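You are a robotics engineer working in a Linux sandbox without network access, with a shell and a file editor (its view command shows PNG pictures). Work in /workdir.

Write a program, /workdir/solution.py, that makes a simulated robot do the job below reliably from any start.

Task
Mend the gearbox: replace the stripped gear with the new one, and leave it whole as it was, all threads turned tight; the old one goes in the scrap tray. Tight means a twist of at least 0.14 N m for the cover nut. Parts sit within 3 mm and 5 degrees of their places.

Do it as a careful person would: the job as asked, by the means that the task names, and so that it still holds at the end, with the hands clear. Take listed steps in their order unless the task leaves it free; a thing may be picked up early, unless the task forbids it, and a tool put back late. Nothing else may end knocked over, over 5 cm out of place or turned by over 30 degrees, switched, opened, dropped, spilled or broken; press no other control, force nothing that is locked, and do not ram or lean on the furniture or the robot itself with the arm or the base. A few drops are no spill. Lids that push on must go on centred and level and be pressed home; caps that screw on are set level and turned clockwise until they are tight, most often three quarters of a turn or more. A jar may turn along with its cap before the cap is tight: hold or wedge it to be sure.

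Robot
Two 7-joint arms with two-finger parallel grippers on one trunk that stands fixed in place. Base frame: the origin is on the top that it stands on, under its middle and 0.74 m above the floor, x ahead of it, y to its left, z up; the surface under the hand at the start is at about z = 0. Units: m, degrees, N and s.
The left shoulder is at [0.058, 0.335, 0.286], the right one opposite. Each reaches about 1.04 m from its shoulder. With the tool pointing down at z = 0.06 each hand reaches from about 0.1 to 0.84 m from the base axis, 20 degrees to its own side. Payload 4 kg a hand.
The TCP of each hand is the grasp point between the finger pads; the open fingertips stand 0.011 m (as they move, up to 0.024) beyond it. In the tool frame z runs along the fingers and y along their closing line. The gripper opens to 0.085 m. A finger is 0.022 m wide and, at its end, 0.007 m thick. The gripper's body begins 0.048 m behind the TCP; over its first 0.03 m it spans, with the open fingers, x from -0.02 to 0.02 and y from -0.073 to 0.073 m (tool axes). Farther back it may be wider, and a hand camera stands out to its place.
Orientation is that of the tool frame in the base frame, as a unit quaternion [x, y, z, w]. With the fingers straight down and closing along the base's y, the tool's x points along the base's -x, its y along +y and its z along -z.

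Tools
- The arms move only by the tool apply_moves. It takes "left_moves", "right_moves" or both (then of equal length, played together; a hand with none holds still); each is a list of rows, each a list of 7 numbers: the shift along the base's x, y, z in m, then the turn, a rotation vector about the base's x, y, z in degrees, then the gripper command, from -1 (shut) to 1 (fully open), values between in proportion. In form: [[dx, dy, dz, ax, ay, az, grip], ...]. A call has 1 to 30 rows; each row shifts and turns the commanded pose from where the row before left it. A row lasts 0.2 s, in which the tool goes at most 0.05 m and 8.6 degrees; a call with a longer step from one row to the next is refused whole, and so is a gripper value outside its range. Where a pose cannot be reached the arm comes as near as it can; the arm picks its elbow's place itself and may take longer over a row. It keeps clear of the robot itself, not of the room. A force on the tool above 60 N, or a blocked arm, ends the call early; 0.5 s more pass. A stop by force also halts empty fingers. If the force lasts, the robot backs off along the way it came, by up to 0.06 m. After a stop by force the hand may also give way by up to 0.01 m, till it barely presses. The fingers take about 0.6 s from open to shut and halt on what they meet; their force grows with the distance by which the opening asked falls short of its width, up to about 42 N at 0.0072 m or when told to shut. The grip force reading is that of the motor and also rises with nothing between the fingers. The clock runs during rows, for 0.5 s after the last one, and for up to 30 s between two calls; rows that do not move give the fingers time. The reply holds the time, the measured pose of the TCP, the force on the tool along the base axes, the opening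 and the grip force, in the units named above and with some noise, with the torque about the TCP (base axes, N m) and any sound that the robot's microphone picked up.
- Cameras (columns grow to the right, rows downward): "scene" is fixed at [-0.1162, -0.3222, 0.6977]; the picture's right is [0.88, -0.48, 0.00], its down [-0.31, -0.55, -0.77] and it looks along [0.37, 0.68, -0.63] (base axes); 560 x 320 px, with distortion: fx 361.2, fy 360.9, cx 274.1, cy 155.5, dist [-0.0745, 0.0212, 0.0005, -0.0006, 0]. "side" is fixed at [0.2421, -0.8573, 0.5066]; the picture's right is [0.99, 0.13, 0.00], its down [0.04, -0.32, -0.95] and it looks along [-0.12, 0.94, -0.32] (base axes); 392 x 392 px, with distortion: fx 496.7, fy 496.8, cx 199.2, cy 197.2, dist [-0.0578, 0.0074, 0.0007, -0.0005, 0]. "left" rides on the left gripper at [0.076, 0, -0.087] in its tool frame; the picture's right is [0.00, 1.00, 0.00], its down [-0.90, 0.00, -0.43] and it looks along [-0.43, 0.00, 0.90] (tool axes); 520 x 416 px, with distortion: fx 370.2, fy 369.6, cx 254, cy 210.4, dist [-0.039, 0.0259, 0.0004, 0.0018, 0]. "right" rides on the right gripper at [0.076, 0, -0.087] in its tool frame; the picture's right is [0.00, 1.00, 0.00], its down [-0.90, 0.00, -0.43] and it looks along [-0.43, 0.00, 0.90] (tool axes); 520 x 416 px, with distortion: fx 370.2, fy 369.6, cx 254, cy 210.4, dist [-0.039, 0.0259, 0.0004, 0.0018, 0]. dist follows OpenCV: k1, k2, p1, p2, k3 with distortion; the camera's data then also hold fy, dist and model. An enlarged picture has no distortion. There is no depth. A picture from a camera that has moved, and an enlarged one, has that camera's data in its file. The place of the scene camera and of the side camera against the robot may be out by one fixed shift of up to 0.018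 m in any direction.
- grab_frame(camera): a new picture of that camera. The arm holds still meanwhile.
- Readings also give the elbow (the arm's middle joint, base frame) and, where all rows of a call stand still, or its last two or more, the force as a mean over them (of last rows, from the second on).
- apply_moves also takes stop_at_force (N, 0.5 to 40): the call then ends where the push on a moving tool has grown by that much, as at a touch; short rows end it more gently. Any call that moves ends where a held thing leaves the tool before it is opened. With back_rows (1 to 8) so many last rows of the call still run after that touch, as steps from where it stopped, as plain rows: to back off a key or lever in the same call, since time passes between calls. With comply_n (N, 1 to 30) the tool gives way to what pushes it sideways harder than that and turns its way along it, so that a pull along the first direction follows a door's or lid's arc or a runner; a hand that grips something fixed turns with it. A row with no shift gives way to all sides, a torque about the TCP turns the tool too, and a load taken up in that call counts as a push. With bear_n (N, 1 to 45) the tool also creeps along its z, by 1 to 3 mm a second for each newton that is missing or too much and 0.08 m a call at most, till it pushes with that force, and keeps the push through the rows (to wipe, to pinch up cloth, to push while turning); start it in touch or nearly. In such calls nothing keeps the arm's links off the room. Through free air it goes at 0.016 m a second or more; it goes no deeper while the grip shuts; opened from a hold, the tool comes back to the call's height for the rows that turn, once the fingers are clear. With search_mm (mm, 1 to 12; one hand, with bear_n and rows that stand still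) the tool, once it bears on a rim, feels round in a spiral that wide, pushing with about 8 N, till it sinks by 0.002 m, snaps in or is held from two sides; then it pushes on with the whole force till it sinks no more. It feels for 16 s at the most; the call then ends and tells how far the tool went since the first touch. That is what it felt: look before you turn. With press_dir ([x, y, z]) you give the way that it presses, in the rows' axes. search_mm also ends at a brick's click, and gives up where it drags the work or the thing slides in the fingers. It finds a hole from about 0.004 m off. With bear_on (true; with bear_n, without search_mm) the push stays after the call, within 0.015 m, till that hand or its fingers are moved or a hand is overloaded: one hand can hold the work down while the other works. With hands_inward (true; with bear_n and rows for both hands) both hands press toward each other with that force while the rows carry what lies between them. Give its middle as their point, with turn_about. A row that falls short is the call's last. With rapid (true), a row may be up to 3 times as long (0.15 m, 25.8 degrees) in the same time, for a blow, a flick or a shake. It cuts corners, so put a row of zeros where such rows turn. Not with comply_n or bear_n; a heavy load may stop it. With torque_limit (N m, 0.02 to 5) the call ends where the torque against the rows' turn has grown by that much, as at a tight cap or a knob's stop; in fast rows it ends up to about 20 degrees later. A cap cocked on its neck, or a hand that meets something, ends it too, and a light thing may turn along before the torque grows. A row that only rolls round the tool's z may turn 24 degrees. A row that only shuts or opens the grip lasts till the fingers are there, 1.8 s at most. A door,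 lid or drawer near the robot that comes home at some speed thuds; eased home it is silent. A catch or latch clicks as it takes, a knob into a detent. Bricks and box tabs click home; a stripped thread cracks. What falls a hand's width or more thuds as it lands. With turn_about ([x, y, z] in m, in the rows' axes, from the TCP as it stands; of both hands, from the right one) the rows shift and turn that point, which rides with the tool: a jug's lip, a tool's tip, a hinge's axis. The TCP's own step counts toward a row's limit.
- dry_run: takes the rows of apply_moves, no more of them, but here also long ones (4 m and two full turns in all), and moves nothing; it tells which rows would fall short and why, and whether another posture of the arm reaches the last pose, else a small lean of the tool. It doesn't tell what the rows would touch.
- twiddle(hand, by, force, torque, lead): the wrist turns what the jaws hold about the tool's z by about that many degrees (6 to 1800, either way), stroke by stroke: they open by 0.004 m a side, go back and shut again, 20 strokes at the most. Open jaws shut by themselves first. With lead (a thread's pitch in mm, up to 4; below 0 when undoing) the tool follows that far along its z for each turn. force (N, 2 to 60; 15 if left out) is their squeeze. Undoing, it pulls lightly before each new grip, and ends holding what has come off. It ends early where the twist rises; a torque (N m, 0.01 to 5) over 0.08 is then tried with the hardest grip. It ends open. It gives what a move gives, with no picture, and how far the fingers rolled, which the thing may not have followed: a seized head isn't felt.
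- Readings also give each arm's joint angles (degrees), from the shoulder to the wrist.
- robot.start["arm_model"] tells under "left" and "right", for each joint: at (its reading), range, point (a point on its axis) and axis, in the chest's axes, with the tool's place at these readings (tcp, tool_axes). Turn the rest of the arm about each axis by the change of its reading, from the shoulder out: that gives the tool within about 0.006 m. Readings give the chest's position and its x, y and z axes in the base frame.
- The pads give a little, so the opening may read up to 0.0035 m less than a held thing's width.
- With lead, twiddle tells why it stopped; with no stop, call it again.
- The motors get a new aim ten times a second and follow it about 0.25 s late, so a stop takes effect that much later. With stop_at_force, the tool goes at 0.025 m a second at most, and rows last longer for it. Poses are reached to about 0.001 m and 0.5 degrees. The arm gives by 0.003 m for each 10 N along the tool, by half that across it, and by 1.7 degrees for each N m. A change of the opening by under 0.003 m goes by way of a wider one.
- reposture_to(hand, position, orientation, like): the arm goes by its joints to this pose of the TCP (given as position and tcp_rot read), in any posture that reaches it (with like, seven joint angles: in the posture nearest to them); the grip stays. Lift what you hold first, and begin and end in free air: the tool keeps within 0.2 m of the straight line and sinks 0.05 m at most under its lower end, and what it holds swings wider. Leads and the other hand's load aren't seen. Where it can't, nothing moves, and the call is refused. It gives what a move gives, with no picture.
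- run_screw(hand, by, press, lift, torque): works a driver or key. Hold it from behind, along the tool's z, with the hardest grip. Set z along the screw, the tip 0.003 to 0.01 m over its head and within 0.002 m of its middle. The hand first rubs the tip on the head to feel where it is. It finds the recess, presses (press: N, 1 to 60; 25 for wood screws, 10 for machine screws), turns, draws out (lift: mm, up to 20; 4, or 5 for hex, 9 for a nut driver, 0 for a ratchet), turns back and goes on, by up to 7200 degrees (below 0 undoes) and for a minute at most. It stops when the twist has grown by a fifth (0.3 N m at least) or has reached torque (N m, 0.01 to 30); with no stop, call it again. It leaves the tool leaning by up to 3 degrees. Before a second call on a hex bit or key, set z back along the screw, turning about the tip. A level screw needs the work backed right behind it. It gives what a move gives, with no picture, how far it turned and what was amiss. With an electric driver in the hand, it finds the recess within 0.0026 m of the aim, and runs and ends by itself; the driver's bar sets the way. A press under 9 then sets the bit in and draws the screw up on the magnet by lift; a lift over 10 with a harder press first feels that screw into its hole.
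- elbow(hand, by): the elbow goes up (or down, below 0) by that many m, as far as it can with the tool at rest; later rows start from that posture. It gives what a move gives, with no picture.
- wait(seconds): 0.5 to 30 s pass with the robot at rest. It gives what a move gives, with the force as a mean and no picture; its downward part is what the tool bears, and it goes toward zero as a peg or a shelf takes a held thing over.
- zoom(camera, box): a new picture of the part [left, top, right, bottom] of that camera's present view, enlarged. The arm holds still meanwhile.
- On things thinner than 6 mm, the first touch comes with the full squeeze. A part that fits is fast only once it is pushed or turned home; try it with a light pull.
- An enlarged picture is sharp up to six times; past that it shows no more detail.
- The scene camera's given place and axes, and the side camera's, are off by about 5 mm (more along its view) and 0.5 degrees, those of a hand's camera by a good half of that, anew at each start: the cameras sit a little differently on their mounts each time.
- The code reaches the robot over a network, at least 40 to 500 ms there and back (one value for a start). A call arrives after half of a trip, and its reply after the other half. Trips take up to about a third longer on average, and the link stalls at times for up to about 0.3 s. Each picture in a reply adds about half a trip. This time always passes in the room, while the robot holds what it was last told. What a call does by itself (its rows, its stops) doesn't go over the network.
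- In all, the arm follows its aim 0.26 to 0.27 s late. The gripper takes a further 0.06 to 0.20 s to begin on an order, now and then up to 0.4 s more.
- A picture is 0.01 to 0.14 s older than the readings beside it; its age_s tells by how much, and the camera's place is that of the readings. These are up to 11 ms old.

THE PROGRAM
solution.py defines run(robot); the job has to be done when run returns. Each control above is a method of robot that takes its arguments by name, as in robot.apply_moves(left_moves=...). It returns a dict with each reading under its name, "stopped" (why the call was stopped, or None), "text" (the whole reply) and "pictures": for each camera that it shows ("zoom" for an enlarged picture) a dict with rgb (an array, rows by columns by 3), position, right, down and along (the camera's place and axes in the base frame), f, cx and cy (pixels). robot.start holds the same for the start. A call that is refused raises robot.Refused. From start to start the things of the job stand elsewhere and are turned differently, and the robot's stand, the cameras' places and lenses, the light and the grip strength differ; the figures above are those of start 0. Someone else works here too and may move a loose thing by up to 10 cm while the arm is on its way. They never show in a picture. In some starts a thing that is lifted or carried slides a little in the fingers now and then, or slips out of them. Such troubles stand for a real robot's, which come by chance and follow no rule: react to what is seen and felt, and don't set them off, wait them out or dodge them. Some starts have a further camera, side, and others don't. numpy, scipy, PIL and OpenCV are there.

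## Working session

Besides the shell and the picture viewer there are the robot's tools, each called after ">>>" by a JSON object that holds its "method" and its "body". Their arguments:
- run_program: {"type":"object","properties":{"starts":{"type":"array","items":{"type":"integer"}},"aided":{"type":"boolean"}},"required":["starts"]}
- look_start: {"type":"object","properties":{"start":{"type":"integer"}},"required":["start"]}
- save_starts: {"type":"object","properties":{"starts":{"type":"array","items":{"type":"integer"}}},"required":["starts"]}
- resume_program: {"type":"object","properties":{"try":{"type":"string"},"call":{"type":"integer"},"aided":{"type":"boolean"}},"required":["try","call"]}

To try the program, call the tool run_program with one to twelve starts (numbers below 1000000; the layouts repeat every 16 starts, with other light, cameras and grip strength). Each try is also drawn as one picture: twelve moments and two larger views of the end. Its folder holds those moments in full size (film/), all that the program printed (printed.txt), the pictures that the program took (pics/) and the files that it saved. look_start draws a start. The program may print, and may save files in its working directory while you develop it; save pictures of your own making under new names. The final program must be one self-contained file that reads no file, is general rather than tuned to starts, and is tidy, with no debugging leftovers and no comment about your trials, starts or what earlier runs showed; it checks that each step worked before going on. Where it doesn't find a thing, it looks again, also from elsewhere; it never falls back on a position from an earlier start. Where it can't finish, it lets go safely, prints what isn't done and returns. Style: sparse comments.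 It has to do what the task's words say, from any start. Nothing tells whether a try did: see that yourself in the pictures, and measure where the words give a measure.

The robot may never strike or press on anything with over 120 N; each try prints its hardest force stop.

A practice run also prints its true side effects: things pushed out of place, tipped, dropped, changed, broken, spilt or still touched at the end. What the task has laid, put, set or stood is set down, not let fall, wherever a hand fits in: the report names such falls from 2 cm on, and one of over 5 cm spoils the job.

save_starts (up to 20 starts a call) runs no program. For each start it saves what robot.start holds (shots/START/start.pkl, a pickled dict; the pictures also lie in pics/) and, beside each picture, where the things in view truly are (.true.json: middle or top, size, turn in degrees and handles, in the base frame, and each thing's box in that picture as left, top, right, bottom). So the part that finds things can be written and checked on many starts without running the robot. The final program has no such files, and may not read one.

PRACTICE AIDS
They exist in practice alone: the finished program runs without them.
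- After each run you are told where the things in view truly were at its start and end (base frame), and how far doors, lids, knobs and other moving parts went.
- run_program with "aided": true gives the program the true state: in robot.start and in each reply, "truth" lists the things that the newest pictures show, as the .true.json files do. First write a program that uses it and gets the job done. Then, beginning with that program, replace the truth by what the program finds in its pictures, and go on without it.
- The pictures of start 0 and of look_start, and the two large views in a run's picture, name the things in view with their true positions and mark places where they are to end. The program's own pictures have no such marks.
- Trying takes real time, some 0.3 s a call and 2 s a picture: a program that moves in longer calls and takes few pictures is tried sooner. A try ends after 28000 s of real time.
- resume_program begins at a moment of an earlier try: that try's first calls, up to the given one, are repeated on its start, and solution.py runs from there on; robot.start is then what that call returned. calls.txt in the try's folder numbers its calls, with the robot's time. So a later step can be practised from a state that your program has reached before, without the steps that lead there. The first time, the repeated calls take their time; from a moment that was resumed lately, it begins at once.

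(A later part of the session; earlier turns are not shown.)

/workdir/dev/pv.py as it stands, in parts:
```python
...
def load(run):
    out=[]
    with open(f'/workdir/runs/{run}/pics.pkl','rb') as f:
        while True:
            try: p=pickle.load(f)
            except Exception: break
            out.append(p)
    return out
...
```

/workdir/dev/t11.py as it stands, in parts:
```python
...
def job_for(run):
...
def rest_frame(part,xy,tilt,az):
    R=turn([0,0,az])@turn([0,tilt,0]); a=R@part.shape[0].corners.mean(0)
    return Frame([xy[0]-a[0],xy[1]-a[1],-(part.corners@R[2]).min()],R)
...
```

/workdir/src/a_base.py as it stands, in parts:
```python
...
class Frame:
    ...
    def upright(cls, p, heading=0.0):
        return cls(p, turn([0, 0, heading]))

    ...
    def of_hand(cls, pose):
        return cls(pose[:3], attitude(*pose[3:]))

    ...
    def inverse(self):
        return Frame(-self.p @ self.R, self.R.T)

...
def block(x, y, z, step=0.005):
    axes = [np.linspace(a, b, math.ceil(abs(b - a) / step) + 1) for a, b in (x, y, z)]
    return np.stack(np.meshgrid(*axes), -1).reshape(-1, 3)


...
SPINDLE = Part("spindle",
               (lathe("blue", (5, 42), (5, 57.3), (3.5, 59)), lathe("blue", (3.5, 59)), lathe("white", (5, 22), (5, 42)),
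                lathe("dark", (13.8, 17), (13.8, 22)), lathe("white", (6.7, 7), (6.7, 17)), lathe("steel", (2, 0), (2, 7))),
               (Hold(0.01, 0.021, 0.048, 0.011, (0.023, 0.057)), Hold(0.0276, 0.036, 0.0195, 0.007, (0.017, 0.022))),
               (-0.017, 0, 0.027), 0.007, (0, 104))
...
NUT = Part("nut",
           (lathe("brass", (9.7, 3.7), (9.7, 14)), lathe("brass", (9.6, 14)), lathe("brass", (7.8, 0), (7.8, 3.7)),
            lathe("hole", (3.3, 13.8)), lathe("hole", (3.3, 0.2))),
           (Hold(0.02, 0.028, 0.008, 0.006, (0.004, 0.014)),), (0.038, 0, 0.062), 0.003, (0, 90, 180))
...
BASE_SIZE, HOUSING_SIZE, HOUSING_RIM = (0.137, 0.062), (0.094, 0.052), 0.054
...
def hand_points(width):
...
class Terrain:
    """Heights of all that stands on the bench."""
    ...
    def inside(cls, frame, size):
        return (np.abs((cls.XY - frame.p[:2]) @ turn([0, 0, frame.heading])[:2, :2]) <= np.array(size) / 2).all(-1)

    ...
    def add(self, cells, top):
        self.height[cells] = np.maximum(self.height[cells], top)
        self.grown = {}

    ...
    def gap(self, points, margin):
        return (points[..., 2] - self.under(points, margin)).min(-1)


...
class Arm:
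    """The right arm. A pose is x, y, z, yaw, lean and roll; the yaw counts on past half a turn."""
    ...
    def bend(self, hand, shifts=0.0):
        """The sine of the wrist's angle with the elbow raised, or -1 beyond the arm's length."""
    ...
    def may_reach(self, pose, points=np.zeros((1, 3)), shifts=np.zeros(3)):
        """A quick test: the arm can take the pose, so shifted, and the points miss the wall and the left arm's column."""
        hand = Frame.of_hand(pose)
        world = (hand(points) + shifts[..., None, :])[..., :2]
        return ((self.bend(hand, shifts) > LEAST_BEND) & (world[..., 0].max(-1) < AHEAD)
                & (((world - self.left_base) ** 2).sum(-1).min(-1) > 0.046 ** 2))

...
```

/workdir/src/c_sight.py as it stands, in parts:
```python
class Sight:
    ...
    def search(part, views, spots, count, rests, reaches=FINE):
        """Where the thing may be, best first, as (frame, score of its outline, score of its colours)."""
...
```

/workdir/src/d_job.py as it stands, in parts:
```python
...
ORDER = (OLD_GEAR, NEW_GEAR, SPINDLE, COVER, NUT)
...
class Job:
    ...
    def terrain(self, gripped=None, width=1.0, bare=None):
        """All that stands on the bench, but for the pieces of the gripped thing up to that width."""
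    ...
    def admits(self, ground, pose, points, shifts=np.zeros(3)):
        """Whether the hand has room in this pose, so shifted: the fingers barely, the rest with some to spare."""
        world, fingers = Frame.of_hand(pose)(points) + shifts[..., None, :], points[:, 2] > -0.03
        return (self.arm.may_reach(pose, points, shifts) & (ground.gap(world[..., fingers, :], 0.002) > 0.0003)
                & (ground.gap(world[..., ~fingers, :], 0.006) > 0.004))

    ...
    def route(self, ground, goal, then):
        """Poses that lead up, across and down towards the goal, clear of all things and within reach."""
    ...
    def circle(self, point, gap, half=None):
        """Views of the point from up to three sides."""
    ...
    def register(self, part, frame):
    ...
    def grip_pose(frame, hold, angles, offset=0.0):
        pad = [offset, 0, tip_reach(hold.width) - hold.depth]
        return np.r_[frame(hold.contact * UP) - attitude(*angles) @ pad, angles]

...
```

>>> {"method": "run_program", "body": {"starts": [124,127,132,135,128,129], "aided": true}}

```text
start 124: the program ran to its end; ended at 1300 s after 950 calls; force stops 0; side effects: none; picture: runs/061_start124/film.png
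truly, at the start (base frame, m): new gear middle [0.264, 0.421, 0.024], turned 65.0 degrees; clutch spindle middle [0.16, 0.173, 0.057], turned -90.0 degrees; gear cover middle [0.16, 0.19, 0.058], turned -90.0 degrees; cover nut middle [0.16, 0.228, 0.069], turned -90.0 degrees; stripped gear middle [0.16, 0.197, 0.046], turned -90.0 degrees; scrap tray top [0.189, 0.03, 0.004], turned -87.0 degrees; gearbox leaflet middle [0.357, 0.138, 0.133], turned -92.0 degrees; scrap tray middle [0.189, 0.03, 0.013], turned -87.0 degrees; former cheek middle [0.213, -0.192, 0.02], turned -88.0 degrees; gear block middle [0.17, 0.335, 0.009], turned -90.0 degrees; former cheek middle [0.125, -0.192, 0.02], turned -90.0 degrees; cheek rest middle [0.125, -0.192, 0.009], turned -90.0 degrees
truly, at the end (base frame, m): new gear middle [0.264, 0.421, 0.024], turned 65.0 degrees; clutch spindle middle [0.162, 0.173, 0.057], turned -91.0 degrees; gear cover middle [0.162, 0.19, 0.058], turned -87.0 degrees; cover nut middle [0.063, -0.09, 0.01], turned -90.0 degrees; stripped gear middle [0.161, 0.197, 0.046], turned -89.0 degrees; scrap tray top [0.189, 0.03, 0.004], turned -87.0 degrees; former cheek middle [0.037, -0.192, 0.02], turned -92.0 degrees; former cheek middle [0.125, -0.192, 0.02], turned -90.0 degrees; cheek rest middle [0.125, -0.192, 0.009], turned -90.0 degrees; former cheek middle [0.213, -0.192, 0.02], turned -88.0 degrees; scrap tray middle [0.189, 0.03, 0.013], turned -87.0 degrees; gearbox leaflet middle [0.357, 0.138, 0.133], turned -92.0 degrees; coil former leaflet middle [0.384, -0.36, 0.133], turned -90.0 degrees
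nut from [ 80 121  82] > [ 89 130  10] t90 ok 489 s 6 ['does not come down to bench']
nut from [211 279 111] > [201 298  10] t90 FAILED 759 s 13 ['had to be drawn into open', 'no hold on', 'is not where it was']
The gearbox is mended.
sim 1300 s, real 1567 s, 950 calls

start 127: the program ran to its end; ended at 1126 s after 808 calls; force stops 0; side effects: none; picture: runs/061_start127/film.png
truly, at the start (base frame, m): new gear middle [0.06, 0.141, 0.024], turned 34.0 degrees; clutch spindle middle [0.16, 0.173, 0.057], turned -90.0 degrees; gear cover middle [0.16, 0.19, 0.058], turned -90.0 degrees; cover nut middle [0.16, 0.228, 0.069], turned -90.0 degrees; stripped gear middle [0.16, 0.197, 0.046], turned -90.0 degrees; scrap tray top [0.13, 0.023, 0.004], turned -67.0 degrees; gearbox leaflet middle [0.362, 0.169, 0.133], turned -96.0 degrees; scrap tray middle [0.13, 0.023, 0.013], turned -67.0 degrees; coil former leaflet middle [0.384, -0.36, 0.133], turned -90.0 degrees; former cheek middle [0.125, -0.192, 0.02], turned -90.0 degrees; gear block middle [0.17, 0.335, 0.009], turned -90.0 degrees; cheek rest middle [0.125, -0.192, 0.009], turned -90.0 degrees
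truly, at the end (base frame, m): new gear middle [0.06, 0.141, 0.024], turned 34.0 degrees; clutch spindle middle [0.16, 0.173, 0.057], turned -90.0 degrees; gear cover middle [0.16, 0.19, 0.058], turned -90.0 degrees; cover nut middle [0.244, 0.354, 0.01], turned 150.0 degrees; stripped gear middle [0.16, 0.197, 0.046], turned -90.0 degrees; scrap tray top [0.13, 0.023, 0.004], turned -67.0 degrees; gear block middle [0.17, 0.335, 0.009], turned -90.0 degrees; gearbox leaflet middle [0.362, 0.169, 0.133], turned -96.0 degrees; scrap tray middle [0.13, 0.023, 0.013], turned -67.0 degrees
nut from [180 162 123] > [229 208   7] t0 ok 244 s 2 []
nut from [200  90  98] > [212  17  10] t90 FAILED 832 s 12 []
The gearbox is mended.
sim 1126 s, real 1239 s, 808 calls

start 132: the program ran to its end; ended at 1051 s after 922 calls; force stops 0; side effects: none; picture: runs/061_start132/film.png
truly, at the start (base frame, m): clutch spindle middle [0.16, 0.173, 0.057], turned -90.0 degrees; gear cover middle [0.16, 0.19, 0.058], turned -90.0 degrees; cover nut middle [0.16, 0.228, 0.069], turned -90.0 degrees; scrap tray top [0.123, 0.037, 0.004], turned -91.0 degrees; gearbox leaflet middle [0.36, 0.206, 0.133], turned -85.0 degrees; scrap tray middle [0.123, 0.037, 0.013], turned -91.0 degrees; former cheek middle [0.213, -0.192, 0.02], turned -88.0 degrees
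truly, at the end (base frame, m): new gear middle [0.05, 0.146, 0.024], turned -16.0 degrees; clutch spindle middle [0.025, 0.215, 0.011], turned -117.0 degrees; gear cover middle [0.209, -0.061, 0.004], turned -44.0 degrees; cover nut middle [0.182, -0.035, 0.015], turned 21.0 degrees; stripped gear middle [0.16, 0.197, 0.046], turned -90.0 degrees; scrap tray top [0.123, 0.037, 0.004], turned -91.0 degrees; gear block middle [0.17, 0.335, 0.009], turned -90.0 degrees; scrap tray middle [0.123, 0.037, 0.013], turned -91.0 degrees; gearbox leaflet middle [0.36, 0.206, 0.133], turned -85.0 degrees; former cheek middle [0.037, -0.192, 0.02], turned -92.0 degrees; former cheek middle [0.125, -0.192, 0.02], turned -90.0 degrees
nut from [205 134 118] > [177 192  68] t0 ok 223 s 2 []
nut from [187 168 117] > [200 187   9] t26 ok 97 s 3 ['sticks']
spindle from [172  60 125] > [219   5  12] t103 FAILED 689 s 12 ['does not come down to bench', 'does not come down to bench', 'has slipped out']
The gearbox is mended.
sim 1051 s, real 1295 s, 922 calls

start 135: the program ran to its end; ended at 1116 s after 865 calls; force stops 0; side effects: none; picture: runs/061_start135/film.png
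truly, at the start (base frame, m): new gear middle [0.085, 0.101, 0.024], turned -32.0 degrees; clutch spindle middle [0.16, 0.173, 0.057], turned -90.0 degrees; gear cover middle [0.16, 0.19, 0.058], turned -90.0 degrees; cover nut middle [0.16, 0.228, 0.069], turned -90.0 degrees; stripped gear middle [0.16, 0.197, 0.046], turned -90.0 degrees; scrap tray top [0.168, -0.001, 0.004], turned -79.0 degrees; gearbox leaflet middle [0.379, 0.157, 0.133], turned -90.0 degrees; scrap tray middle [0.168, -0.001, 0.013], turned -79.0 degrees; former cheek middle [0.213, -0.192, 0.02], turned -88.0 degrees
truly, at the end (base frame, m): new gear middle [0.085, 0.101, 0.024], turned -32.0 degrees; clutch spindle middle [0.16, 0.173, 0.057], turned -91.0 degrees; gear cover middle [0.16, 0.19, 0.058], turned -90.0 degrees; cover nut middle [0.16, 0.228, 0.075], turned 43.0 degrees; stripped gear middle [0.16, 0.197, 0.046], turned -90.0 degrees; scrap tray top [0.168, -0.001, 0.004], turned -79.0 degrees; gear block middle [0.17, 0.335, 0.009], turned -90.0 degrees; gearbox leaflet middle [0.379, 0.157, 0.133], turned -90.0 degrees; scrap tray middle [0.168, -0.001, 0.013], turned -79.0 degrees; former cheek middle [0.125, -0.192, 0.02], turned -90.0 degrees; cheek rest middle [0.125, -0.192, 0.009], turned -90.0 degrees; former cheek middle [0.213, -0.192, 0.02], turned -88.0 degrees; former cheek middle [0.037, -0.192, 0.02], turned -92.0 degrees
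nut from [172  93  83] > [171  85   7] t0 ok 228 s 2 []
nut from [168 182 119] > [162 228  74] t63 ok 105 s 3 ['sticks']
spindle  FAILED 741 s 0 ['cover sticks', 'cover sticks', 'cover sticks', 'cover sticks', 'cover sticks', 'cover sticks', 'cover sticks', 'cover sticks', 'cover is out of reach', 'cover is out of reach']
The gearbox is mended.
sim 1116 s, real 1232 s, 865 calls

start 128: the program ran to its end; ended at 1084 s after 796 calls; force stops 0; side effects: none; picture: runs/061_start128/film.png
truly, at the start (base frame, m): new gear middle [0.262, 0.419, 0.024], turned -95.0 degrees; clutch spindle middle [0.16, 0.173, 0.057], turned -90.0 degrees; gear cover middle [0.16, 0.19, 0.058], turned -90.0 degrees; cover nut middle [0.16, 0.228, 0.069], turned -90.0 degrees; scrap tray top [0.177, 0.039, 0.004], turned -106.0 degrees; gearbox leaflet middle [0.391, 0.153, 0.133], turned -90.0 degrees; scrap tray middle [0.177, 0.039, 0.013], turned -106.0 degrees; former cheek middle [0.213, -0.192, 0.02], turned -88.0 degrees
truly, at the end (base frame, m): new gear middle [0.262, 0.419, 0.024], turned -95.0 degrees; clutch spindle middle [0.176, -0.054, 0.011], turned 69.0 degrees; gear cover middle [0.119, -0.071, 0.004], turned -45.0 degrees; cover nut middle [0.08, 0.131, 0.007], turned 22.0 degrees; stripped gear middle [0.16, 0.197, 0.046], turned -90.0 degrees; scrap tray top [0.177, 0.039, 0.004], turned -106.0 degrees; scrap tray middle [0.177, 0.039, 0.013], turned -106.0 degrees; former cheek middle [0.125, -0.192, 0.02], turned -90.0 degrees; former cheek middle [0.213, -0.192, 0.02], turned -88.0 degrees; cheek rest middle [0.125, -0.192, 0.009], turned -90.0 degrees; former cheek middle [0.037, -0.192, 0.02], turned -92.0 degrees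; gearbox leaflet middle [0.391, 0.153, 0.133], turned -90.0 degrees; coil former leaflet middle [0.384, -0.36, 0.133], turned -90.0 degrees; gear block middle [0.17, 0.335, 0.009], turned -90.0 degrees
nut from [ 81 122  84] > [101 145   7] t0 ok 239 s 2 []
nut from [ 91 121  81] > [ 92 126   7] t0 ok 105 s 3 ['is not where it was']
spindle from [104  -8 123] > [99 17 12] t103 FAILED 694 s 11 []
The gearbox is mended.
sim 1084 s, real 1226 s, 796 calls

start 129: the program ran to its end; ended at 1295 s after 1070 calls; force stops 0; side effects: pressed on wally- with the arm or base; picture: runs/061_start129/film.png
truly, at the start (base frame, m): new gear middle [0.239, 0.323, 0.024], turned 78.0 degrees; clutch spindle middle [0.16, 0.173, 0.057], turned -90.0 degrees; gear cover middle [0.16, 0.19, 0.058], turned -90.0 degrees; cover nut middle [0.16, 0.228, 0.069], turned -90.0 degrees; stripped gear middle [0.16, 0.197, 0.046], turned -90.0 degrees; scrap tray top [0.011, 0.18, 0.004], turned 171.0 degrees; gearbox leaflet middle [0.39, 0.182, 0.133], turned -89.0 degrees; gear block middle [0.17, 0.335, 0.009], turned -90.0 degrees; former cheek middle [0.213, -0.192, 0.02], turned -88.0 degrees
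truly, at the end (base frame, m): new gear middle [0.239, 0.323, 0.024], turned 78.0 degrees; clutch spindle middle [0.085, -0.106, 0.011], turned -117.0 degrees; gear cover middle [0.122, -0.06, 0.004], turned -60.0 degrees; cover nut middle [0.24, 0.12, 0.007], turned 77.0 degrees; stripped gear middle [0.16, 0.197, 0.046], turned -90.0 degrees; scrap tray top [0.011, 0.18, 0.004], turned 171.0 degrees; former cheek middle [0.125, -0.192, 0.02], turned -90.0 degrees; former cheek middle [0.037, -0.192, 0.02], turned -92.0 degrees; cheek rest middle [0.125, -0.192, 0.009], turned -90.0 degrees; former cheek middle [0.213, -0.192, 0.02], turned -88.0 degrees; coil former leaflet middle [0.384, -0.36, 0.133], turned -90.0 degrees; scrap tray middle [0.011, 0.18, 0.013], turned 171.0 degrees; gearbox leaflet middle [0.39, 0.182, 0.133], turned -89.0 degrees
nut from [160 138 121] > [243 273   7] t0 ok 229 s 2 []
nut from [210  90  79] > [211 105  10] t90 ok 263 s 7 ['is not where it was', 'hand was stopped on its way', 'has slipped out']
spindle from [106 -10 122] > [117  39  21] t52 ok 121 s 3 []
spindle from [108 -10 124] > [105   8  12] t103 FAILED 638 s 12 ['has slipped out', 'has slipped out']
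The gearbox is mended.
sim 1295 s, real 1528 s, 1070 calls
```

```bash
cd /workdir && cat dev/trace.py | head -60; cat dev/lg.sh; sed -n '/DROP nut/,$p' runs/061_start127/log.txt | grep "^#" | grep -v "velocity\|watch\|lying" | cut -c1-150 | sed -n 14,80p
```

```text
import pickle, time, traceback
NAMES = {'cover nut': 'nut', 'gear cover': 'cover', 'clutch spindle': 'spindle', 'stripped gear': 'stripped gear', 'new gear': 'new gear', 'scrap tray': 'tray'}
class Traced:
    def __init__(self, robot):
        self._r = robot; self.start = robot.start; self.Refused = robot.Refused; self.truth = {}; self.n = 0
        self.f = open('log.txt', 'w'); self.jf = open('joints.txt', 'w'); self.pf = open('pics.pkl', 'wb'); self.shown = {}; self.tag = ''; self.last = robot.start
        self._upd(robot.start)
    def _upd(self, r):
        t = r.get('truth') or []
        for x in (t['things'] if isinstance(t, dict) else t):
            if 'centre' in x: self.truth[NAMES.get(x['name'], x['name'])] = x
    def note(self, *a):
        self.f.write('# ' + ' '.join(str(np.round(x, 4).tolist()) if isinstance(x, (np.ndarray, float)) else str(x) for x in a) + '\n'); self.f.flush()
    def __getattr__(self, name):
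        fn = getattr(self._r, name)
        def call(**k):
            self.n += 1
            try: r = fn(**k)
            except self.Refused as e:
                self.f.write('%d %s REFUSED %s\n' % (self.n, name, str(e)[:200])); raise
            self._upd(r)
            if name == 'dry_run':
                self.f.write('%d dry %s\n' % (self.n, 'no %d: ' % len(k['right_moves']) + r['text'].replace('\n', ' | ')[:300] if 'fall short' in r['text'] else 'ok')); return r
            if name in ('grab_frame', 'zoom'):
                p = dict(r['pictures']['zoom' if name == 'zoom' else k['camera']]); p['png'] = cv2.imencode('.png', p.pop('rgb'))[1]
                p.update(n=self.n, tag=self.tag, cam=k['camera'], truth=dict(self.truth), tcp=self.last['right_position'], quat=self.last['right_tcp_rot'], w=self.last['right_grip_width'])
                pickle.dump(p, self.pf); self.pf.flush(); self.f.write('%d pic %s\n' % (self.n, self.tag)); return r
            self.last = r
            R = Rotation.from_quat(r['right_tcp_rot']).as_matrix(); g = r['right_joint angles'][6] - 100
            ch = ''
            for n_, x in self.truth.items():
                v = (x['centre'], x['yaw'], x['tilt'])
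                if self.shown.get(n_) != v:
                    self.shown[n_] = v; ch += ' %s%s y%.0f t%.0f' % (n_[:5], [round(c * 1000) for c in x['centre']], x['yaw'], x['tilt'])
            extra = ' | '.join(x for x in r['text'].split('\n') if x.strip() and not x.startswith(('left_', 'right_', 'chest', 'time_s', 'truth', 'right joints', 'left joints')))
            ch = ' E%s' % [round(c * 100) for c in r['right_elbow']] + ch
            self.jf.write(repr((self.n, name, r['right_joint angles'], r['right_elbow'], r['right_position'], r['right_tcp_rot'], k.get('right_moves'))) + '\n'); self.jf.flush()
            self.f.write('%d %s t%.1f [%.1f %.1f %.1f] y%.1f l%.1f F%s M%s w%.1f g%.0f %s%s %s\n' % (self.n, name[:3] + (str(len(k['right_moves'])) if 'right_moves' in k else ''), r['time_s'], *[c * 1000 for c in r['right_position']],
                g + wrap(math.degrees(math.atan2(-R[0, 1], R[1, 1])) - g), math.degrees(math.atan2(R[2, 0], -R[2, 2])), r['right_contact_force'], r['right_moment'], r['right_grip_width'] * 1000, r['right_grasp_force'],
                ','.join('%s=%s' % (a[:4], b) for a, b in k.items() if a not in ('right_moves', 'hand', 'position', 'orientation', 'like')), ch, extra[:260])); self.f.flush()
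            return r
        return call

_run = run
def run(robot):
    global TR
    TR = Traced(robot); t0 = time.time()
    try: _run(TR)
    except Exception:
        TR.note(traceback.format_exc()); print(traceback.format_exc()[-900:])
    print('sim %.0f s, real %.0f s, %d calls' % (TR.last['time_s'], time.time() - t0, TR.n))
def note(*a): TR.note(*a)
#!/bin/bash
# lg.sh run from to : compact log
awk -v a=$2 -v b=$3 '{ if ($1+0>0) n=$1+0; if (n>=a && n<=b) print }' /workdir/runs/$1/log.txt | sed -E 's/right hand out of reach, approached as far as the arm can/OOR/; s/stopped in row ([0-9]+) \(right hand\): /S\1 /; s/the force on the tool changed by as much as was asked/force/; s/; the commanded pose.*//; s/right hand would fall short: row [0-9, ]+//; s/stops so far: [0-9]+//; s/the arm would meet //; s/; (no clear|another) posture.*//; s/ \(1 is at the shoulder\)//' | awk '{ if ($2=="dry") { d++; if (d<=2) print } else { if (d>2) print "  ..." d " dry"; d=0; print } }' | cut -c1-${4:-190}
# TROUBLE the nut has slipped out
# == find nut
# inspect nut 0.74 err [-0.1, -0.4, -0.3] t90/90 
# == pick nut
# look nut 0.75 err [0.2, -0.5, -0.3] t90/90
# held nut 0.72 err [0.0, -0.0, -0.3] t90/90 change [0.5, -0.0, 0.0]
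# == set down nut
# held nut 0.73 err [0.1, -0.4, -0.5] t90/90 change [-0.1, -0.0, 0.0]
# short 0.0146
# look nut 0.76 err [0.2, 0.3, -0.3] t90/90
# == find nut
# inspect nut 0.77 err [-0.1, 0.1, -0.3] t90/90 
# == pick nut
# look nut 0.82 err [-0.0, 0.3, -0.3] t90/90
# held nut 0.72 err [0.2, 0.4, -0.3] t90/90 change [-0.2, -0.0, 0.0]
# == set down nut
# held nut 0.75 err [0.2, -0.2, -0.8] t90/90 change [-0.1, 0.1, 0.0]
# short -0.0491
# look nut 0.19 err [1.0, 0.4, -0.3] t90/90
# == find nut
# inspect nut 0.77 err [-0.0, -0.0, -0.3] t90/90 
# == pick nut
# look nut 0.14 err [-4.2, 3.2, -0.3] t90/90
# held nut 0.15 err [-0.0, 0.3, -0.3] t90/90 change [-0.0, 0.0, 0.0]
# == set down nut
# held nut 0.53 err [0.0, -0.7, -0.2] t90/90 change [-0.0, -0.0, 0.0]
# short -0.1479
# look nut 0.79 err [0.7, -0.8, -0.5] t90/90
# == find nut
# inspect nut 0.77 err [0.2, 0.0, -0.3] t90/90 
# == pick nut
# look nut 0.78 err [0.9, -0.8, -0.3] t90/90
# held nut 0.66 err [-0.1, -0.5, -0.3] t90/90 change [0.2, 0.0, 0.0]
# == set down nut
# held nut 0.76 err [-0.4, 0.8, -0.4] t89/90 change [-0.0, -0.0, 0.0]
# short 0.0946
# look nut 0.81 err [-0.1, 1.1, -0.1] t90/90
# == find nut
# inspect nut 0.75 err [-0.3, -0.4, -0.3] t90/90 
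# == pick nut
# look nut 0.82 err [-0.1, 0.9, -0.3] t90/90
# held nut 0.78 err [-0.4, 0.6, -0.3] t90/90 change [0.2, 0.0, 0.0]
# == set down nut
# held nut 0.51 err [-0.5, 0.1, -1.4] t90/92 change [-0.1, 0.0, 0.0]
# short -0.5936
# look nut 0.76 err [-1.2, -0.6, -0.7] t90/90
# == find nut
# inspect nut 0.77 err [-0.5, 0.1, -0.3] t90/90 
# == pick nut
# look nut 0.74 err [-1.1, -0.3, -0.3] t90/90
# held nut 0.68 err [-0.5, -0.8, -0.3] t90/90 change [-0.1, 0.0, 0.0]
# == set down nut
# held nut 0.61 err [1.0, -0.5, -1.7] t90/91 change [-0.0, -0.2, 0.0]
# short -0.7933
# look nut 0.44 err [0.5, -0.8, -0.4] t90/90
# == find nut
# inspect nut 0.77 err [-0.0, -0.1, -0.3] t90/90 
# == pick nut
# look nut 0.50 err [0.4, -0.7, -0.3] t90/90
# held nut 0.41 err [-0.3, -0.6, -0.3] t90/90 change [0.4, -0.0, 0.0]
# == set down nut
# held nut 0.76 err [-0.2, -0.1, -0.8] t90/90 change [-0.1, -0.1, 0.0]
# short -0.1331
# look nut 0.22 err [-1.1, -0.4, -0.4] t90/90
# == find nut
# inspect nut 0.77 err [-0.5, -0.1, -0.3] t90/90 
# == pick nut
```

```bash
cd /workdir && cat > dev/gr.py <<'EOF'
# gr.py run : grips, releases and the refused dry runs before them
import sys,re,collections
L=open('/workdir/runs/%s/log.txt'%sys.argv[1]).read().split('\n'); last='';dry=collections.Counter();on=False
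for l in L:
    if l.startswith('# DROP'): on=True; print(l[:60])
    if not on: continue
    if l.startswith(('# TROUBLE','# RESULT')): print(l)
    if ' dry no' in l:
        m=re.search(r'fall short: (.*)',l); t=re.sub(r'rows? [0-9, ]+|[0-9.]+','',m.group(1))[:60]; dry[t]+=1
    if re.match(r'\d+ app',l): last=' '.join(l.split()[:1]+l.split()[2:8])
    if l.startswith('# == '): what=l[5:]
    if (l.startswith('# held') and what.startswith('pick')) or l.startswith('# short'):
        print(what,last,dict(dry) or ''); dry.clear()
EOF
python3 dev/gr.py 061_start127 | cut -c1-330; python3 dev/gr.py 061_start128 | tail -24 | cut -c1-330
```

```text
# DROP nut share 0.18 [0.1804, 0.1625, 0.1229, -91.4587, -0.
# TROUBLE the nut has slipped out
pick nut 135 t268.5 [229.0 208.6 25.6] y-14.6 l-0.1 
seat nut 148 t285.6 [159.7 227.8 93.5] y0.1 l0.2 
# RESULT nut True
# DROP nut share 0.71 [0.1998, 0.0899, 0.0978, -89.8375, -0.
# TROUBLE the nut has slipped out
pick nut 185 t341.9 [210.8 18.3 27.0] y-49.3 l-5.0 
set down nut 198 t360.5 [210.9 69.3 27.0] y0.1 l-5.0 
pick nut 232 t406.7 [203.0 69.6 28.8] y-1.4 l-25.2 
set down nut 245 t425.0 [233.1 220.9 28.7] y-0.3 l-25.4 
pick nut 278 t470.9 [236.6 220.3 28.8] y0.2 l-24.8 
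set down nut 289 t488.9 [193.2 -78.3 28.6] y-60.4 l-25.0 
pick nut 321 t533.7 [192.9 -76.4 27.0] y-61.1 l-35.0 
set down nut 336 t559.6 [230.1 425.4 27.1] y-270.0 l-35.2 
pick nut 411 t632.9 [229.7 425.1 26.8] y-269.5 l-35.1 
set down nut 426 t657.1 [98.3 -97.1 26.4] y-119.8 l-35.2 
pick nut 460 t705.0 [98.7 -98.3 26.3] y-119.8 l-35.3 
set down nut 480 t725.3 [182.4 -26.9 26.2] y-60.2 l-35.0 {'(: the arm would meet the other arm; short by  m and  degree': 6}
pick nut 515 t772.7 [181.1 -29.8 27.7] y-60.4 l-25.1 
set down nut 535 t794.9 [82.4 220.3 27.5] y-180.1 l-25.4 {'(: the arm would meet the other arm; short by  m and  degree': 6}
pick nut 600 t856.7 [82.5 221.0 27.6] y-178.6 l-25.2 {"(: the arm would meet the robot's body; short by  m and  deg": 3}
set down nut 618 t881.8 [-6.8 162.0 27.9] y-60.0 l-25.5 {"(: the arm would meet the robot's body; short by  m and  deg": 3}
pick nut 658 t924.6 [-5.4 159.3 28.0] y-241.5 l4.7 {"(: the arm would meet the robot's body; short by  m and  deg": 3, '(: the arm would meet the other arm; short by  m and  degree': 3}
set down nut 673 t945.9 [225.3 288.4 28.0] y-240.1 l4.6 {'(: the arm would meet the other arm; short by  m and  degree': 1}
pick nut 710 t995.1 [227.1 284.5 28.5] y-60.2 l5.0 
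set down nut 724 t1014.4 [107.4 95.2 28.1] y-60.2 l4.1 
pick nut 760 t1057.9 [106.8 96.4 27.7] y-240.0 l-5.2 
set down nut 777 t1088.9 [243.7 354.3 27.9] y60.2 l-5.8 
# RESULT nut False
pick spindle 282 t447.0 [159.6 172.6 88.3] y-239.9 l-0.1 
# DROP spindle share 0.52 [0.104, -0.008, 0.1232, -239.8466,
# TROUBLE the spindle has slipped out
pick spindle 322 t499.7 [92.2 5.5 26.7] y60.0 l35.0 
set down spindle 333 t512.8 [89.1 44.4 27.0] y60.0 l34.9 
pick spindle 371 t564.1 [87.1 50.6 28.0] y-112.4 l-14.4 
set down spindle 384 t582.4 [246.9 190.1 27.5] y0.1 l-14.1 
pick spindle 419 t623.5 [246.9 190.7 27.5] y-179.7 l15.1 
set down spindle 433 t643.4 [230.7 -66.9 27.5] y-59.7 l13.6 
pick spindle 465 t680.5 [224.8 -57.1 25.6] y-239.9 l4.7 
set down spindle 478 t698.4 [235.3 282.4 25.3] y-240.1 l4.7 
pick spindle 511 t736.8 [237.3 279.3 25.3] y-60.5 l4.8 
set down spindle 524 t752.8 [237.3 128.8 25.5] y-60.1 l4.3 
pick spindle 560 t792.7 [236.1 130.6 25.8] y-239.8 l4.9 
set down spindle 573 t809.9 [49.2 203.6 25.8] y-209.9 l4.6 
pick spindle 608 t851.9 [51.9 201.4 25.7] y-29.7 l4.8 
set down spindle 623 t873.0 [220.8 313.0 25.4] y-30.2 l3.8 
pick spindle 661 t918.5 [217.9 315.0 25.7] y-209.7 l5.1 
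set down spindle 676 t939.3 [7.4 133.9 25.6] y-209.9 l5.1 
pick spindle 712 t980.3 [7.9 134.5 25.2] y-30.0 l-5.1 
set down spindle 726 t1002.4 [255.8 -2.3 25.2] y60.4 l-6.4 
pick spindle 760 t1042.1 [254.5 -3.7 25.5] y-119.1 l5.1 
set down spindle 772 t1057.5 [194.8 -65.7 25.1] y-30.1 l5.4 
# RESULT spindle False
```

```bash
cd /workdir && cat dev/t11.py | head -40; cat > dev/u9.py <<'EOF'
exec(open('/workdir/dev/cl.py').read())
class R: start=pickle.load(open('/workdir/shots/0/start.pkl','rb'))
arm=Arm(R); print(arm.shoulder,arm.wrist,arm.upper_arm,arm.forearm); print(R.start['arm_model']['right'])
for p in ([0.1,0.0,0.02],[0.2,0.05,0.02],[0.08,0.2,0.02],[0.2,0.3,0.02]):
    print(p,'  yaw',list(range(-270,90,30)))
    for lean in (-75,-55,-35,0,35,55,65,75):
        print('%4d'%lean,' '.join('%5.2f'%arm.bend(Frame.of_hand(np.r_[p,yaw,lean,0]))+('*' if arm.may_reach(np.r_[p,yaw,lean,0],hand_points(0.02)) else ' ') for yaw in range(-270,90,30)))
EOF
python3 dev/u9.py
```

```text
exec(open('/workdir/dev/off2.py').read())
import os
def job_for(run):
    pics=load(run); s=sight_for(pics,run); n=int(run.split('start')[1])%16
    class R: start=pickle.load(open('/workdir/shots/%d/start.pkl'%n,'rb'))
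    job=Job(R); job.sight=s
    first=[]
    for p in pics:
        if p['tag']!='tour': break
        first.append(p)
    tr=dict(pics[len(first)+2]['truth'])
    job.bare=s.bare_bench(s.views([shot(p) for p in first]))
    c=tr['cover']; job.box=Frame.upright([c['centre'][0],c['centre'][1],0],90)
    job.bare|=Terrain.inside(job.box,np.add(BASE_SIZE,0.008))
    t=tr['tray']; job.register(TRAY,Frame.upright([*t['centre'][:2],0],t['yaw']))
    g=tr['new gear']; job.register(NEW_GEAR,Frame([*g['centre'][:2],0]))
    job.arm.reply=dict(R.start); job.arm.reply['right_tcp_rot']=Rotation.from_matrix(attitude(-240)).as_quat(); job.arm.reply['right_joint angles']=[0]*6+[-140]
    job.arm.reply['right_position']=[0.19,0.12,0.14]
    return job,tr
def rest_frame(part,xy,tilt,az):
    R=turn([0,0,az])@turn([0,tilt,0]); a=R@part.shape[0].corners.mean(0)
    return Frame([xy[0]-a[0],xy[1]-a[1],-(part.corners@R[2]).min()],R)
if __name__=='__main__':
    rng=np.random.default_rng(1); res={112:[]}
    for run in sorted(glob.glob('/workdir/runs/032_start*')):
        job,tr=job_for(run); home=job.places.pop(NEW_GEAR).p; 
        job.bare|=Terrain.within(home,0.03)
        if home[1]>0.36: job.bare|=(Terrain.XY[...,1]>tr['gearbox leaflet']['centre'][1]+0.215)&(Terrain.XY[...,1]<0.6)&(Terrain.XY[...,0]>0.12)
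        job.go=lambda *a,**k: True; job.arm.grip=lambda w: None
        for tilt in res:
            k=0
            while k<12:
                a=rng.uniform(0,2*np.pi); xy=home[:2]+rng.uniform(0.03,0.1)*np.array([np.cos(a),np.sin(a)])
                f=rest_frame(NEW_GEAR,xy,tilt,rng.uniform(0,360)); job.places.pop(NEW_GEAR,None)
                if job.terrain().gap(f(NEW_GEAR.corners)*[1,1,0],0.002)<0: continue
                k+=1; job.places[NEW_GEAR]=f
                try: pose=job.approach(NEW_GEAR)[1]; res[tilt].append(1)
                except NoWay: res[tilt].append(0); print(run[-2:],tilt,np.round(xy,3),round(bearing(f.R[1,2],f.R[0,2])),end=' | ')
    print(); print({k:np.mean(v) for k,v in res.items()})
[ 0.064 -0.333  0.286] [-0.   -0.   -0.31] 0.4208345161699549 0.3143983142448445
{'at': [48.69, 27.08, -1.63, 82.67, 0.79, 70.27, 129.62], 'range': [[-175.0, 175.0], [-126.0, 126.0], [-175.0, 175.0], [2.0, 145.0], [-175.0, 175.0], [-117.0, 117.0], [-175.0, 175.0]], 'point': [[0.06, -0.33, -0.1283], [0.064, -0.3335, 0.0], [0.132, -0.2658, 0.1874], [0.1904, -0.1898, 0.3748], [0.3105, -0.0346, 0.3045], [0.3739, 0.0424, 0.2687], [0.3738, 0.0425, 0.1012]], 'axis': [[0.0, 0.0, 1.0], [-0.7511, 0.6601, 0.0], [-0.3005, -0.3419, -0.8904], [-0.7675, 0.6409, 0.0129], [-0.5999, -0.7253, 0.3377], [-0.7706, 0.6374, -0.0001], [0.0, 0.0001, 1.0]], 'slides': [False, False, False, False, False, False, False], 'tcp': [0.3738, 0.0425, -0.0408], 'tool_axes': [[-1.0, -0.0005, 0.0], [-0.0005, 1.0, -0.0001], [0.0, -0.0001, -1.0]]}
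[0.1, 0.0, 0.02]   yaw [-270, -240, -210, -180, -150, -120, -90, -60, -30, 0, 30, 60]
 -75 -0.20  -0.08   0.40*  0.73*  0.87*  0.89*  0.88   0.89*  0.83*  0.62*  0.21* -0.26 
 -55 -0.46  -0.40   0.24*  0.67*  0.89*  0.98*  1.00   0.96*  0.82*  0.52*  0.00  -0.65 
 -35 -0.93  -0.46   0.12*  0.53*  0.78*  0.90*  0.93*  0.87*  0.69*  0.38* -0.10  -0.71 
   0  0.30*  0.30*  0.30*  0.30*  0.30*  0.30*  0.30*  0.30*  0.30*  0.30*  0.30*  0.30*
  35  0.93*  0.87*  0.69*  0.38* -0.10  -0.71  -0.93  -0.46   0.12*  0.53*  0.78*  0.90*
  55  1.00   0.96*  0.82*  0.52*  0.00  -0.65  -0.46  -0.40   0.24*  0.67*  0.89*  0.98*
  65  0.96   0.94*  0.84*  0.58*  0.11* -0.46  -0.27  -0.25   0.33*  0.71*  0.89*  0.95*
  75  0.88   0.89*  0.83*  0.62*  0.21* -0.26  -0.20  -0.08   0.40*  0.73*  0.87*  0.89*
[0.2, 0.05, 0.02]   yaw [-270, -240, -210, -180, -150, -120, -90, -60, -30, 0, 30, 60]
 -75 -0.50   0.03   0.51   0.75   0.76   0.64*  0.68*  0.78   0.71*  0.39* -0.16  -0.54 
 -55 -0.80  -0.11   0.47   0.80   0.93   0.95*  0.95*  0.91   0.72*  0.32* -0.33  -0.91 
 -35 -0.60  -0.08   0.41*  0.73*  0.91*  0.98*  0.97*  0.87*  0.65*  0.27* -0.25  -0.70 
   0  0.44*  0.44*  0.44*  0.44*  0.44*  0.44*  0.44*  0.44*  0.44*  0.44*  0.44*  0.44*
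  35  0.97*  0.87*  0.65*  0.27* -0.25  -0.70  -0.60  -0.08   0.41*  0.73*  0.91*  0.98*
  55  0.95*  0.91   0.72*  0.32* -0.33  -0.91  -0.80  -0.11   0.47   0.80   0.93   0.95*
  65  0.85*  0.86   0.73*  0.36* -0.26  -0.73  -0.67  -0.05   0.50   0.79   0.87   0.84*
  75  0.68*  0.78   0.71*  0.39* -0.16  -0.54  -0.50   0.03   0.51   0.75   0.76   0.64*
[0.08, 0.2, 0.02]   yaw [-270, -240, -210, -180, -150, -120, -90, -60, -30, 0, 30, 60]
 -75 -0.94  -0.52   0.15*  0.54* -1.00  -1.00  -1.00  -1.00  -1.00   0.52*  0.08* -0.60 
 -55 -0.94  -0.49   0.19*  0.65*  0.79* -1.00  -1.00  -1.00   0.79   0.62*  0.12* -0.57 
 -35 -0.41  -0.16   0.31*  0.69*  0.91*  0.96   0.96   0.96   0.89   0.66*  0.25* -0.20 
   0  0.68*  0.68*  0.68*  0.68*  0.68*  0.68   0.68   0.68   0.68*  0.68*  0.68*  0.68*
  35  0.96   0.96   0.89   0.66*  0.25* -0.20  -0.41  -0.16   0.31*  0.69*  0.91*  0.96 
  55 -1.00  -1.00   0.79   0.62*  0.12* -0.57  -0.94  -0.49   0.19*  0.65*  0.79* -1.00 
  65 -1.00  -1.00   0.65   0.58*  0.09* -0.62  -1.00  -0.54   0.17*  0.61* -1.00  -1.00 
  75 -1.00  -1.00  -1.00   0.52*  0.08* -0.60  -0.94  -0.52   0.15*  0.54* -1.00  -1.00 
[0.2, 0.3, 0.02]   yaw [-270, -240, -210, -180, -150, -120, -90, -60, -30, 0, 30, 60]
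 -75 -0.92  -0.31   0.29  -1.00  -1.00  -1.00  -1.00  -1.00  -1.00   0.35  -0.17  -0.84 
 -55 -0.68  -0.13   0.45  -1.00  -1.00  -1.00  -1.00  -1.00  -1.00   0.53  -0.00  -0.61 
 -35 -0.10   0.22*  0.62*  0.86* -1.00  -1.00  -1.00  -1.00   0.87   0.68   0.30* -0.06 
   0  0.88*  0.88*  0.88*  0.88*  0.88*  0.88*  0.88*  0.88*  0.88   0.88   0.88*  0.88*
  35 -1.00  -1.00   0.87   0.68   0.30* -0.06  -0.10   0.22*  0.62*  0.86* -1.00  -1.00 
  55 -1.00  -1.00  -1.00   0.53  -0.00  -0.61  -0.68  -0.13   0.45  -1.00  -1.00  -1.00 
  65 -1.00  -1.00  -1.00   0.45  -0.10  -0.77  -0.85  -0.24   0.37  -1.00  -1.00  -1.00 
  75 -1.00  -1.00  -1.00   0.35  -0.17  -0.84  -0.92  -0.31   0.29  -1.00  -1.00  -1.00 
```

View /workdir/runs/061_start128/film.png

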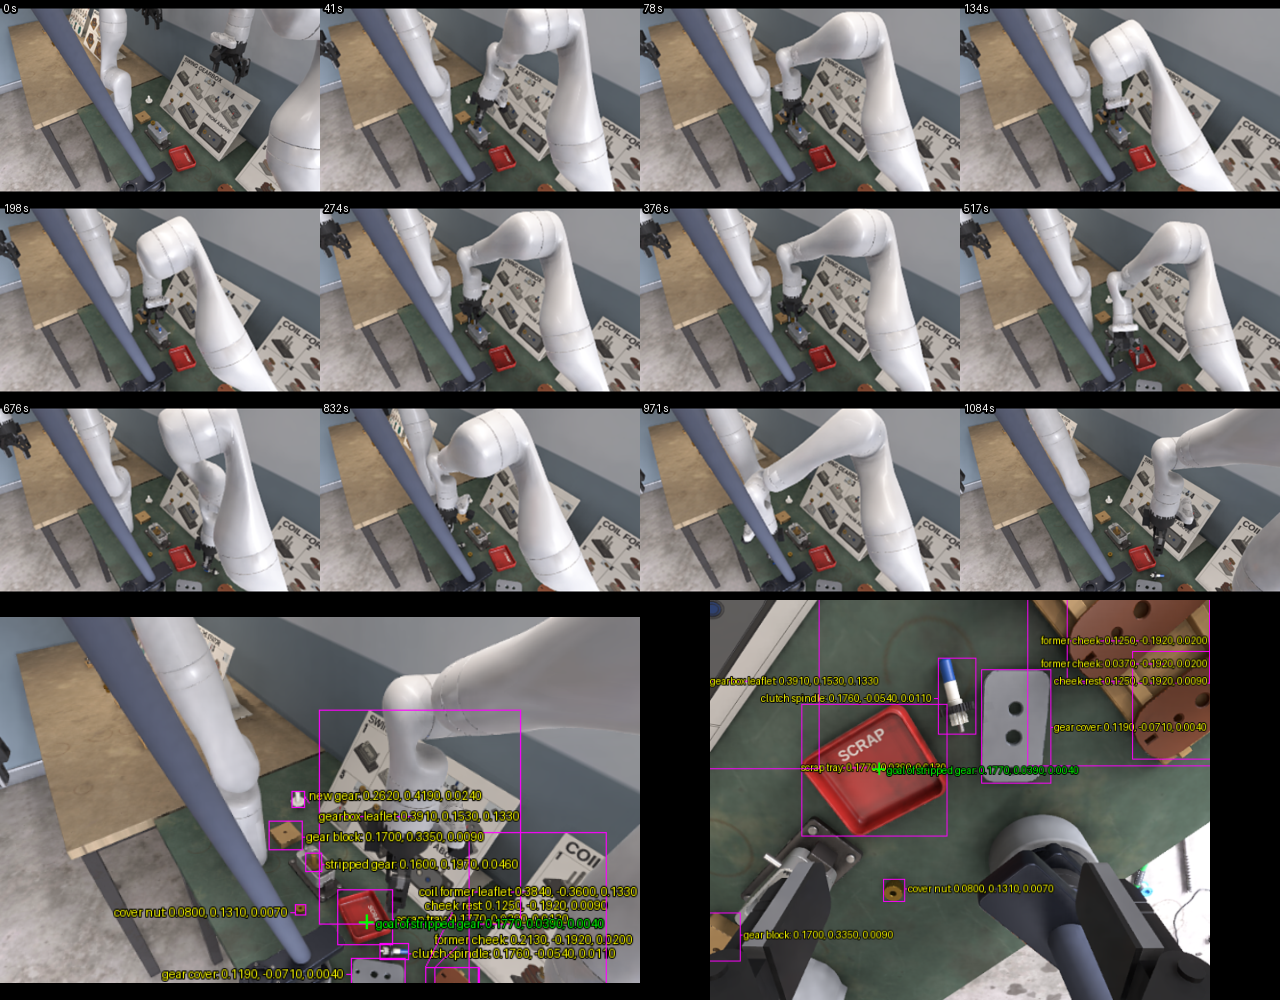

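```bash
cd /workdir && cat > dev/st2.py <<'EOF'
# offline job from a dev run, places from the truth at call n
exec(open('/workdir/dev/t11.py').read().rsplit("\nif __name__",1)[0])
np.set_printoptions(suppress=True,linewidth=200,precision=3)
def state(run,n=10**6,skip=()):
    run='/workdir/runs/'+run; job,tr=job_for(run); job.bare|=Terrain.inside(job.box,np.add(BASE_SIZE,0.016))
    t=[p for p in load(run) if p['n']<=n][-1]['truth']
    for part in ORDER:
        x=t.get(part.name)
        if x and part not in skip and x['tilt']<5: job.register(part,Frame.upright(np.array(x['centre'])-part.middle,x['yaw']+180))
    job.arm.reply['right_grip_width']=0.03
    job.arm.reaches=lambda poses: all(job.arm.may_reach(p) for p in poses[1:])
    job.go=lambda goal,then=(),ground=None: job.route(ground or job.terrain(),np.array(goal,float),then) is not None
    job.arm.grip=lambda w: job.arm.reply.__setitem__('right_grip_width',w)
    return job
def hold(job,part,slant):
    job.load=part; job.hold=part.holds[0]; job.arm.reply['right_grip_width']=job.hold.width
    job.grasp=Frame.of_hand(job.grip_pose(Frame(),job.hold,(0,slant,0))).inverse()
def hmap(job,marks=()):
    h=job.terrain().height; im=cv2.applyColorMap(np.uint8(np.clip(np.sqrt(h/0.27),0,1)*255),cv2.COLORMAP_JET)
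    for m in marks:
        i=np.rint((np.array(m[:2])-Terrain.LOW)/Terrain.CELL).astype(int); cv2.circle(im,(int(i[1]),int(i[0])),1,(255,255,255),-1)
    return np.ascontiguousarray(im[::-1,::-1])
EOF
cat > dev/u10.py <<'EOF'
exec(open('/workdir/dev/st2.py').read())
ims=[]
for run,part,rest in (('061_start128',SPINDLE,104),('061_start132',SPINDLE,104),('061_start129',SPINDLE,104),('061_start127',NUT,90)):
    job=state(run,skip=[part]); g=job.terrain(); hold_=part.holds[0]; opened=np.vstack([hand_points(hold_.opening),hand_points(hold_.width)])
    grid=block((0.0,0.34),(-0.14,0.48),(0,0),0.01); marks=[]; print(run)
    for lean in (35,45,55,65):
        txt=''
        for yaw in range(-285,80,15):
            f=rest_frame(part,(0,0),rest,yaw); near=grid[g.gap(grid[:,None]+f(part.points),0.008)>-0.002]
            pose=job.grip_pose(f,hold_,(yaw,lean,0)); pose[2]+=max(0,0.001-Frame.of_hand(pose)(opened)[:,2].min())
            ok=job.admits(g,pose,opened,near); ok2=ok&(g.gap(near[:,None]+Frame.of_hand(pose)(opened),0.01)>0)&(job.arm.bend(Frame.of_hand(pose),near)>0.16)
            if ok.any(): txt+=' %d:%d/%d'%(yaw,ok2.sum(),ok.sum())
            if lean==55: marks+=list(near[ok])
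        print(lean,txt)
    ims.append(hmap(job,marks))
cv2.imwrite('tmp/a.png',np.vstack([np.hstack(ims[:2]),np.hstack(ims[2:])]))
EOF
python3 dev/u10.py | grep -v '^#'
```

```text
061_start128
35  -285:24/42 -270:18/36 -255:50/65 -240:95/122 -225:108/134 -210:112/137 -195:97/119 -180:61/68 -165:76/81 -150:76/84 -135:13/55 -75:0/1 -60:4/6 -45:12/30 -30:67/101 -15:85/104 0:80/96 15:83/92 30:67/78 45:53/66 60:24/37 75:24/42
45  -285:6/12 -270:8/16 -255:24/37 -240:73/93 -225:68/92 -210:48/66 -195:27/42 -180:12/19 -165:26/32 -150:48/54 -135:0/2 -45:3/3 -30:8/49 -15:53/61 0:53/64 15:54/59 30:40/48 45:26/29 60:4/7 75:6/12
55  -285:2/4 -270:6/10 -255:14/15 -240:48/58 -225:23/32 -210:2/9 -195:0/2 -150:1/2 -30:2/10 -15:8/16 0:6/12 15:4/9 30:12/14 45:13/16 60:0/1 75:2/4
65  -240:1/2 45:1/1
061_start132
35  -285:13/21 -270:12/28 -255:24/43 -240:38/53 -225:40/61 -210:46/69 -195:43/70 -180:45/57 -165:42/57 -150:45/51 -135:13/45 -45:1/12 -30:31/43 -15:32/46 0:39/68 15:60/76 30:48/64 45:35/38 60:16/21 75:13/21
45  -285:9/14 -270:3/14 -255:1/13 -240:13/21 -225:10/26 -210:12/32 -195:12/40 -180:7/12 -165:12/17 -150:14/22 -135:0/3 -30:5/15 -15:4/10 0:19/30 15:14/26 30:17/27 45:13/23 60:6/12 75:9/14
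55  -285:5/5 -270:3/7 -255:2/4 -240:2/2 -225:6/14 -210:7/18 -195:6/9 -150:0/1 0:0/1 45:4/5 60:5/7 75:5/5
65  -225:0/1
061_start129
35  -285:145/153 -270:144/157 -255:163/174 -240:188/212 -225:188/223 -210:169/197 -195:124/160 -180:47/75 -165:1/12 -150:1/3 -135:0/7 -120:7/14 -105:3/5 -60:1/2 -45:72/122 -30:130/151 -15:109/122 0:81/94 15:73/98 30:85/104 45:121/133 60:122/129 75:145/153
45  -285:73/87 -270:85/97 -255:97/114 -240:130/148 -225:148/172 -210:126/149 -195:72/103 -180:18/44 -45:2/28 -30:58/72 -15:25/35 0:15/28 15:16/24 30:16/19 45:27/29 60:60/63 75:73/87
55  -285:42/46 -270:58/68 -255:52/66 -240:87/103 -225:103/127 -210:51/73 -195:6/18 -30:14/23 -15:0/2 0:1/6 15:1/2 30:7/9 45:3/6 60:8/13 75:42/46
65  -285:16/29 -270:21/25 -255:27/32 -240:46/53 -225:73/83 -210:19/23 -30:0/3 75:16/29
061_start127
35  -285:33/53 -270:34/60 -255:61/94 -240:75/111 -225:80/121 -210:80/132 -195:74/131 -180:56/110 -165:59/86 -150:66/79 -135:25/66 -120:10/15 -105:9/14 -90:12/20 -75:10/16 -60:4/18 -45:13/34 -30:32/53 -15:28/51 0:22/49 15:31/56 30:32/65 45:32/68 60:40/57 75:33/53
45  -285:14/33 -270:25/34 -255:32/57 -240:44/71 -225:37/62 -210:25/46 -195:20/41 -180:6/29 -165:13/21 -150:25/37 -135:0/12 -60:0/4 -45:3/11 -30:3/19 -15:1/3 0:1/7 15:4/7 30:4/18 45:2/16 60:14/24 75:14/33
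55  -285:7/16 -270:16/18 -255:22/31 -240:18/33 -225:2/11 -210:0/1 -150:0/3 30:0/1 45:0/2 60:5/14 75:7/16
65  -255:0/1
```

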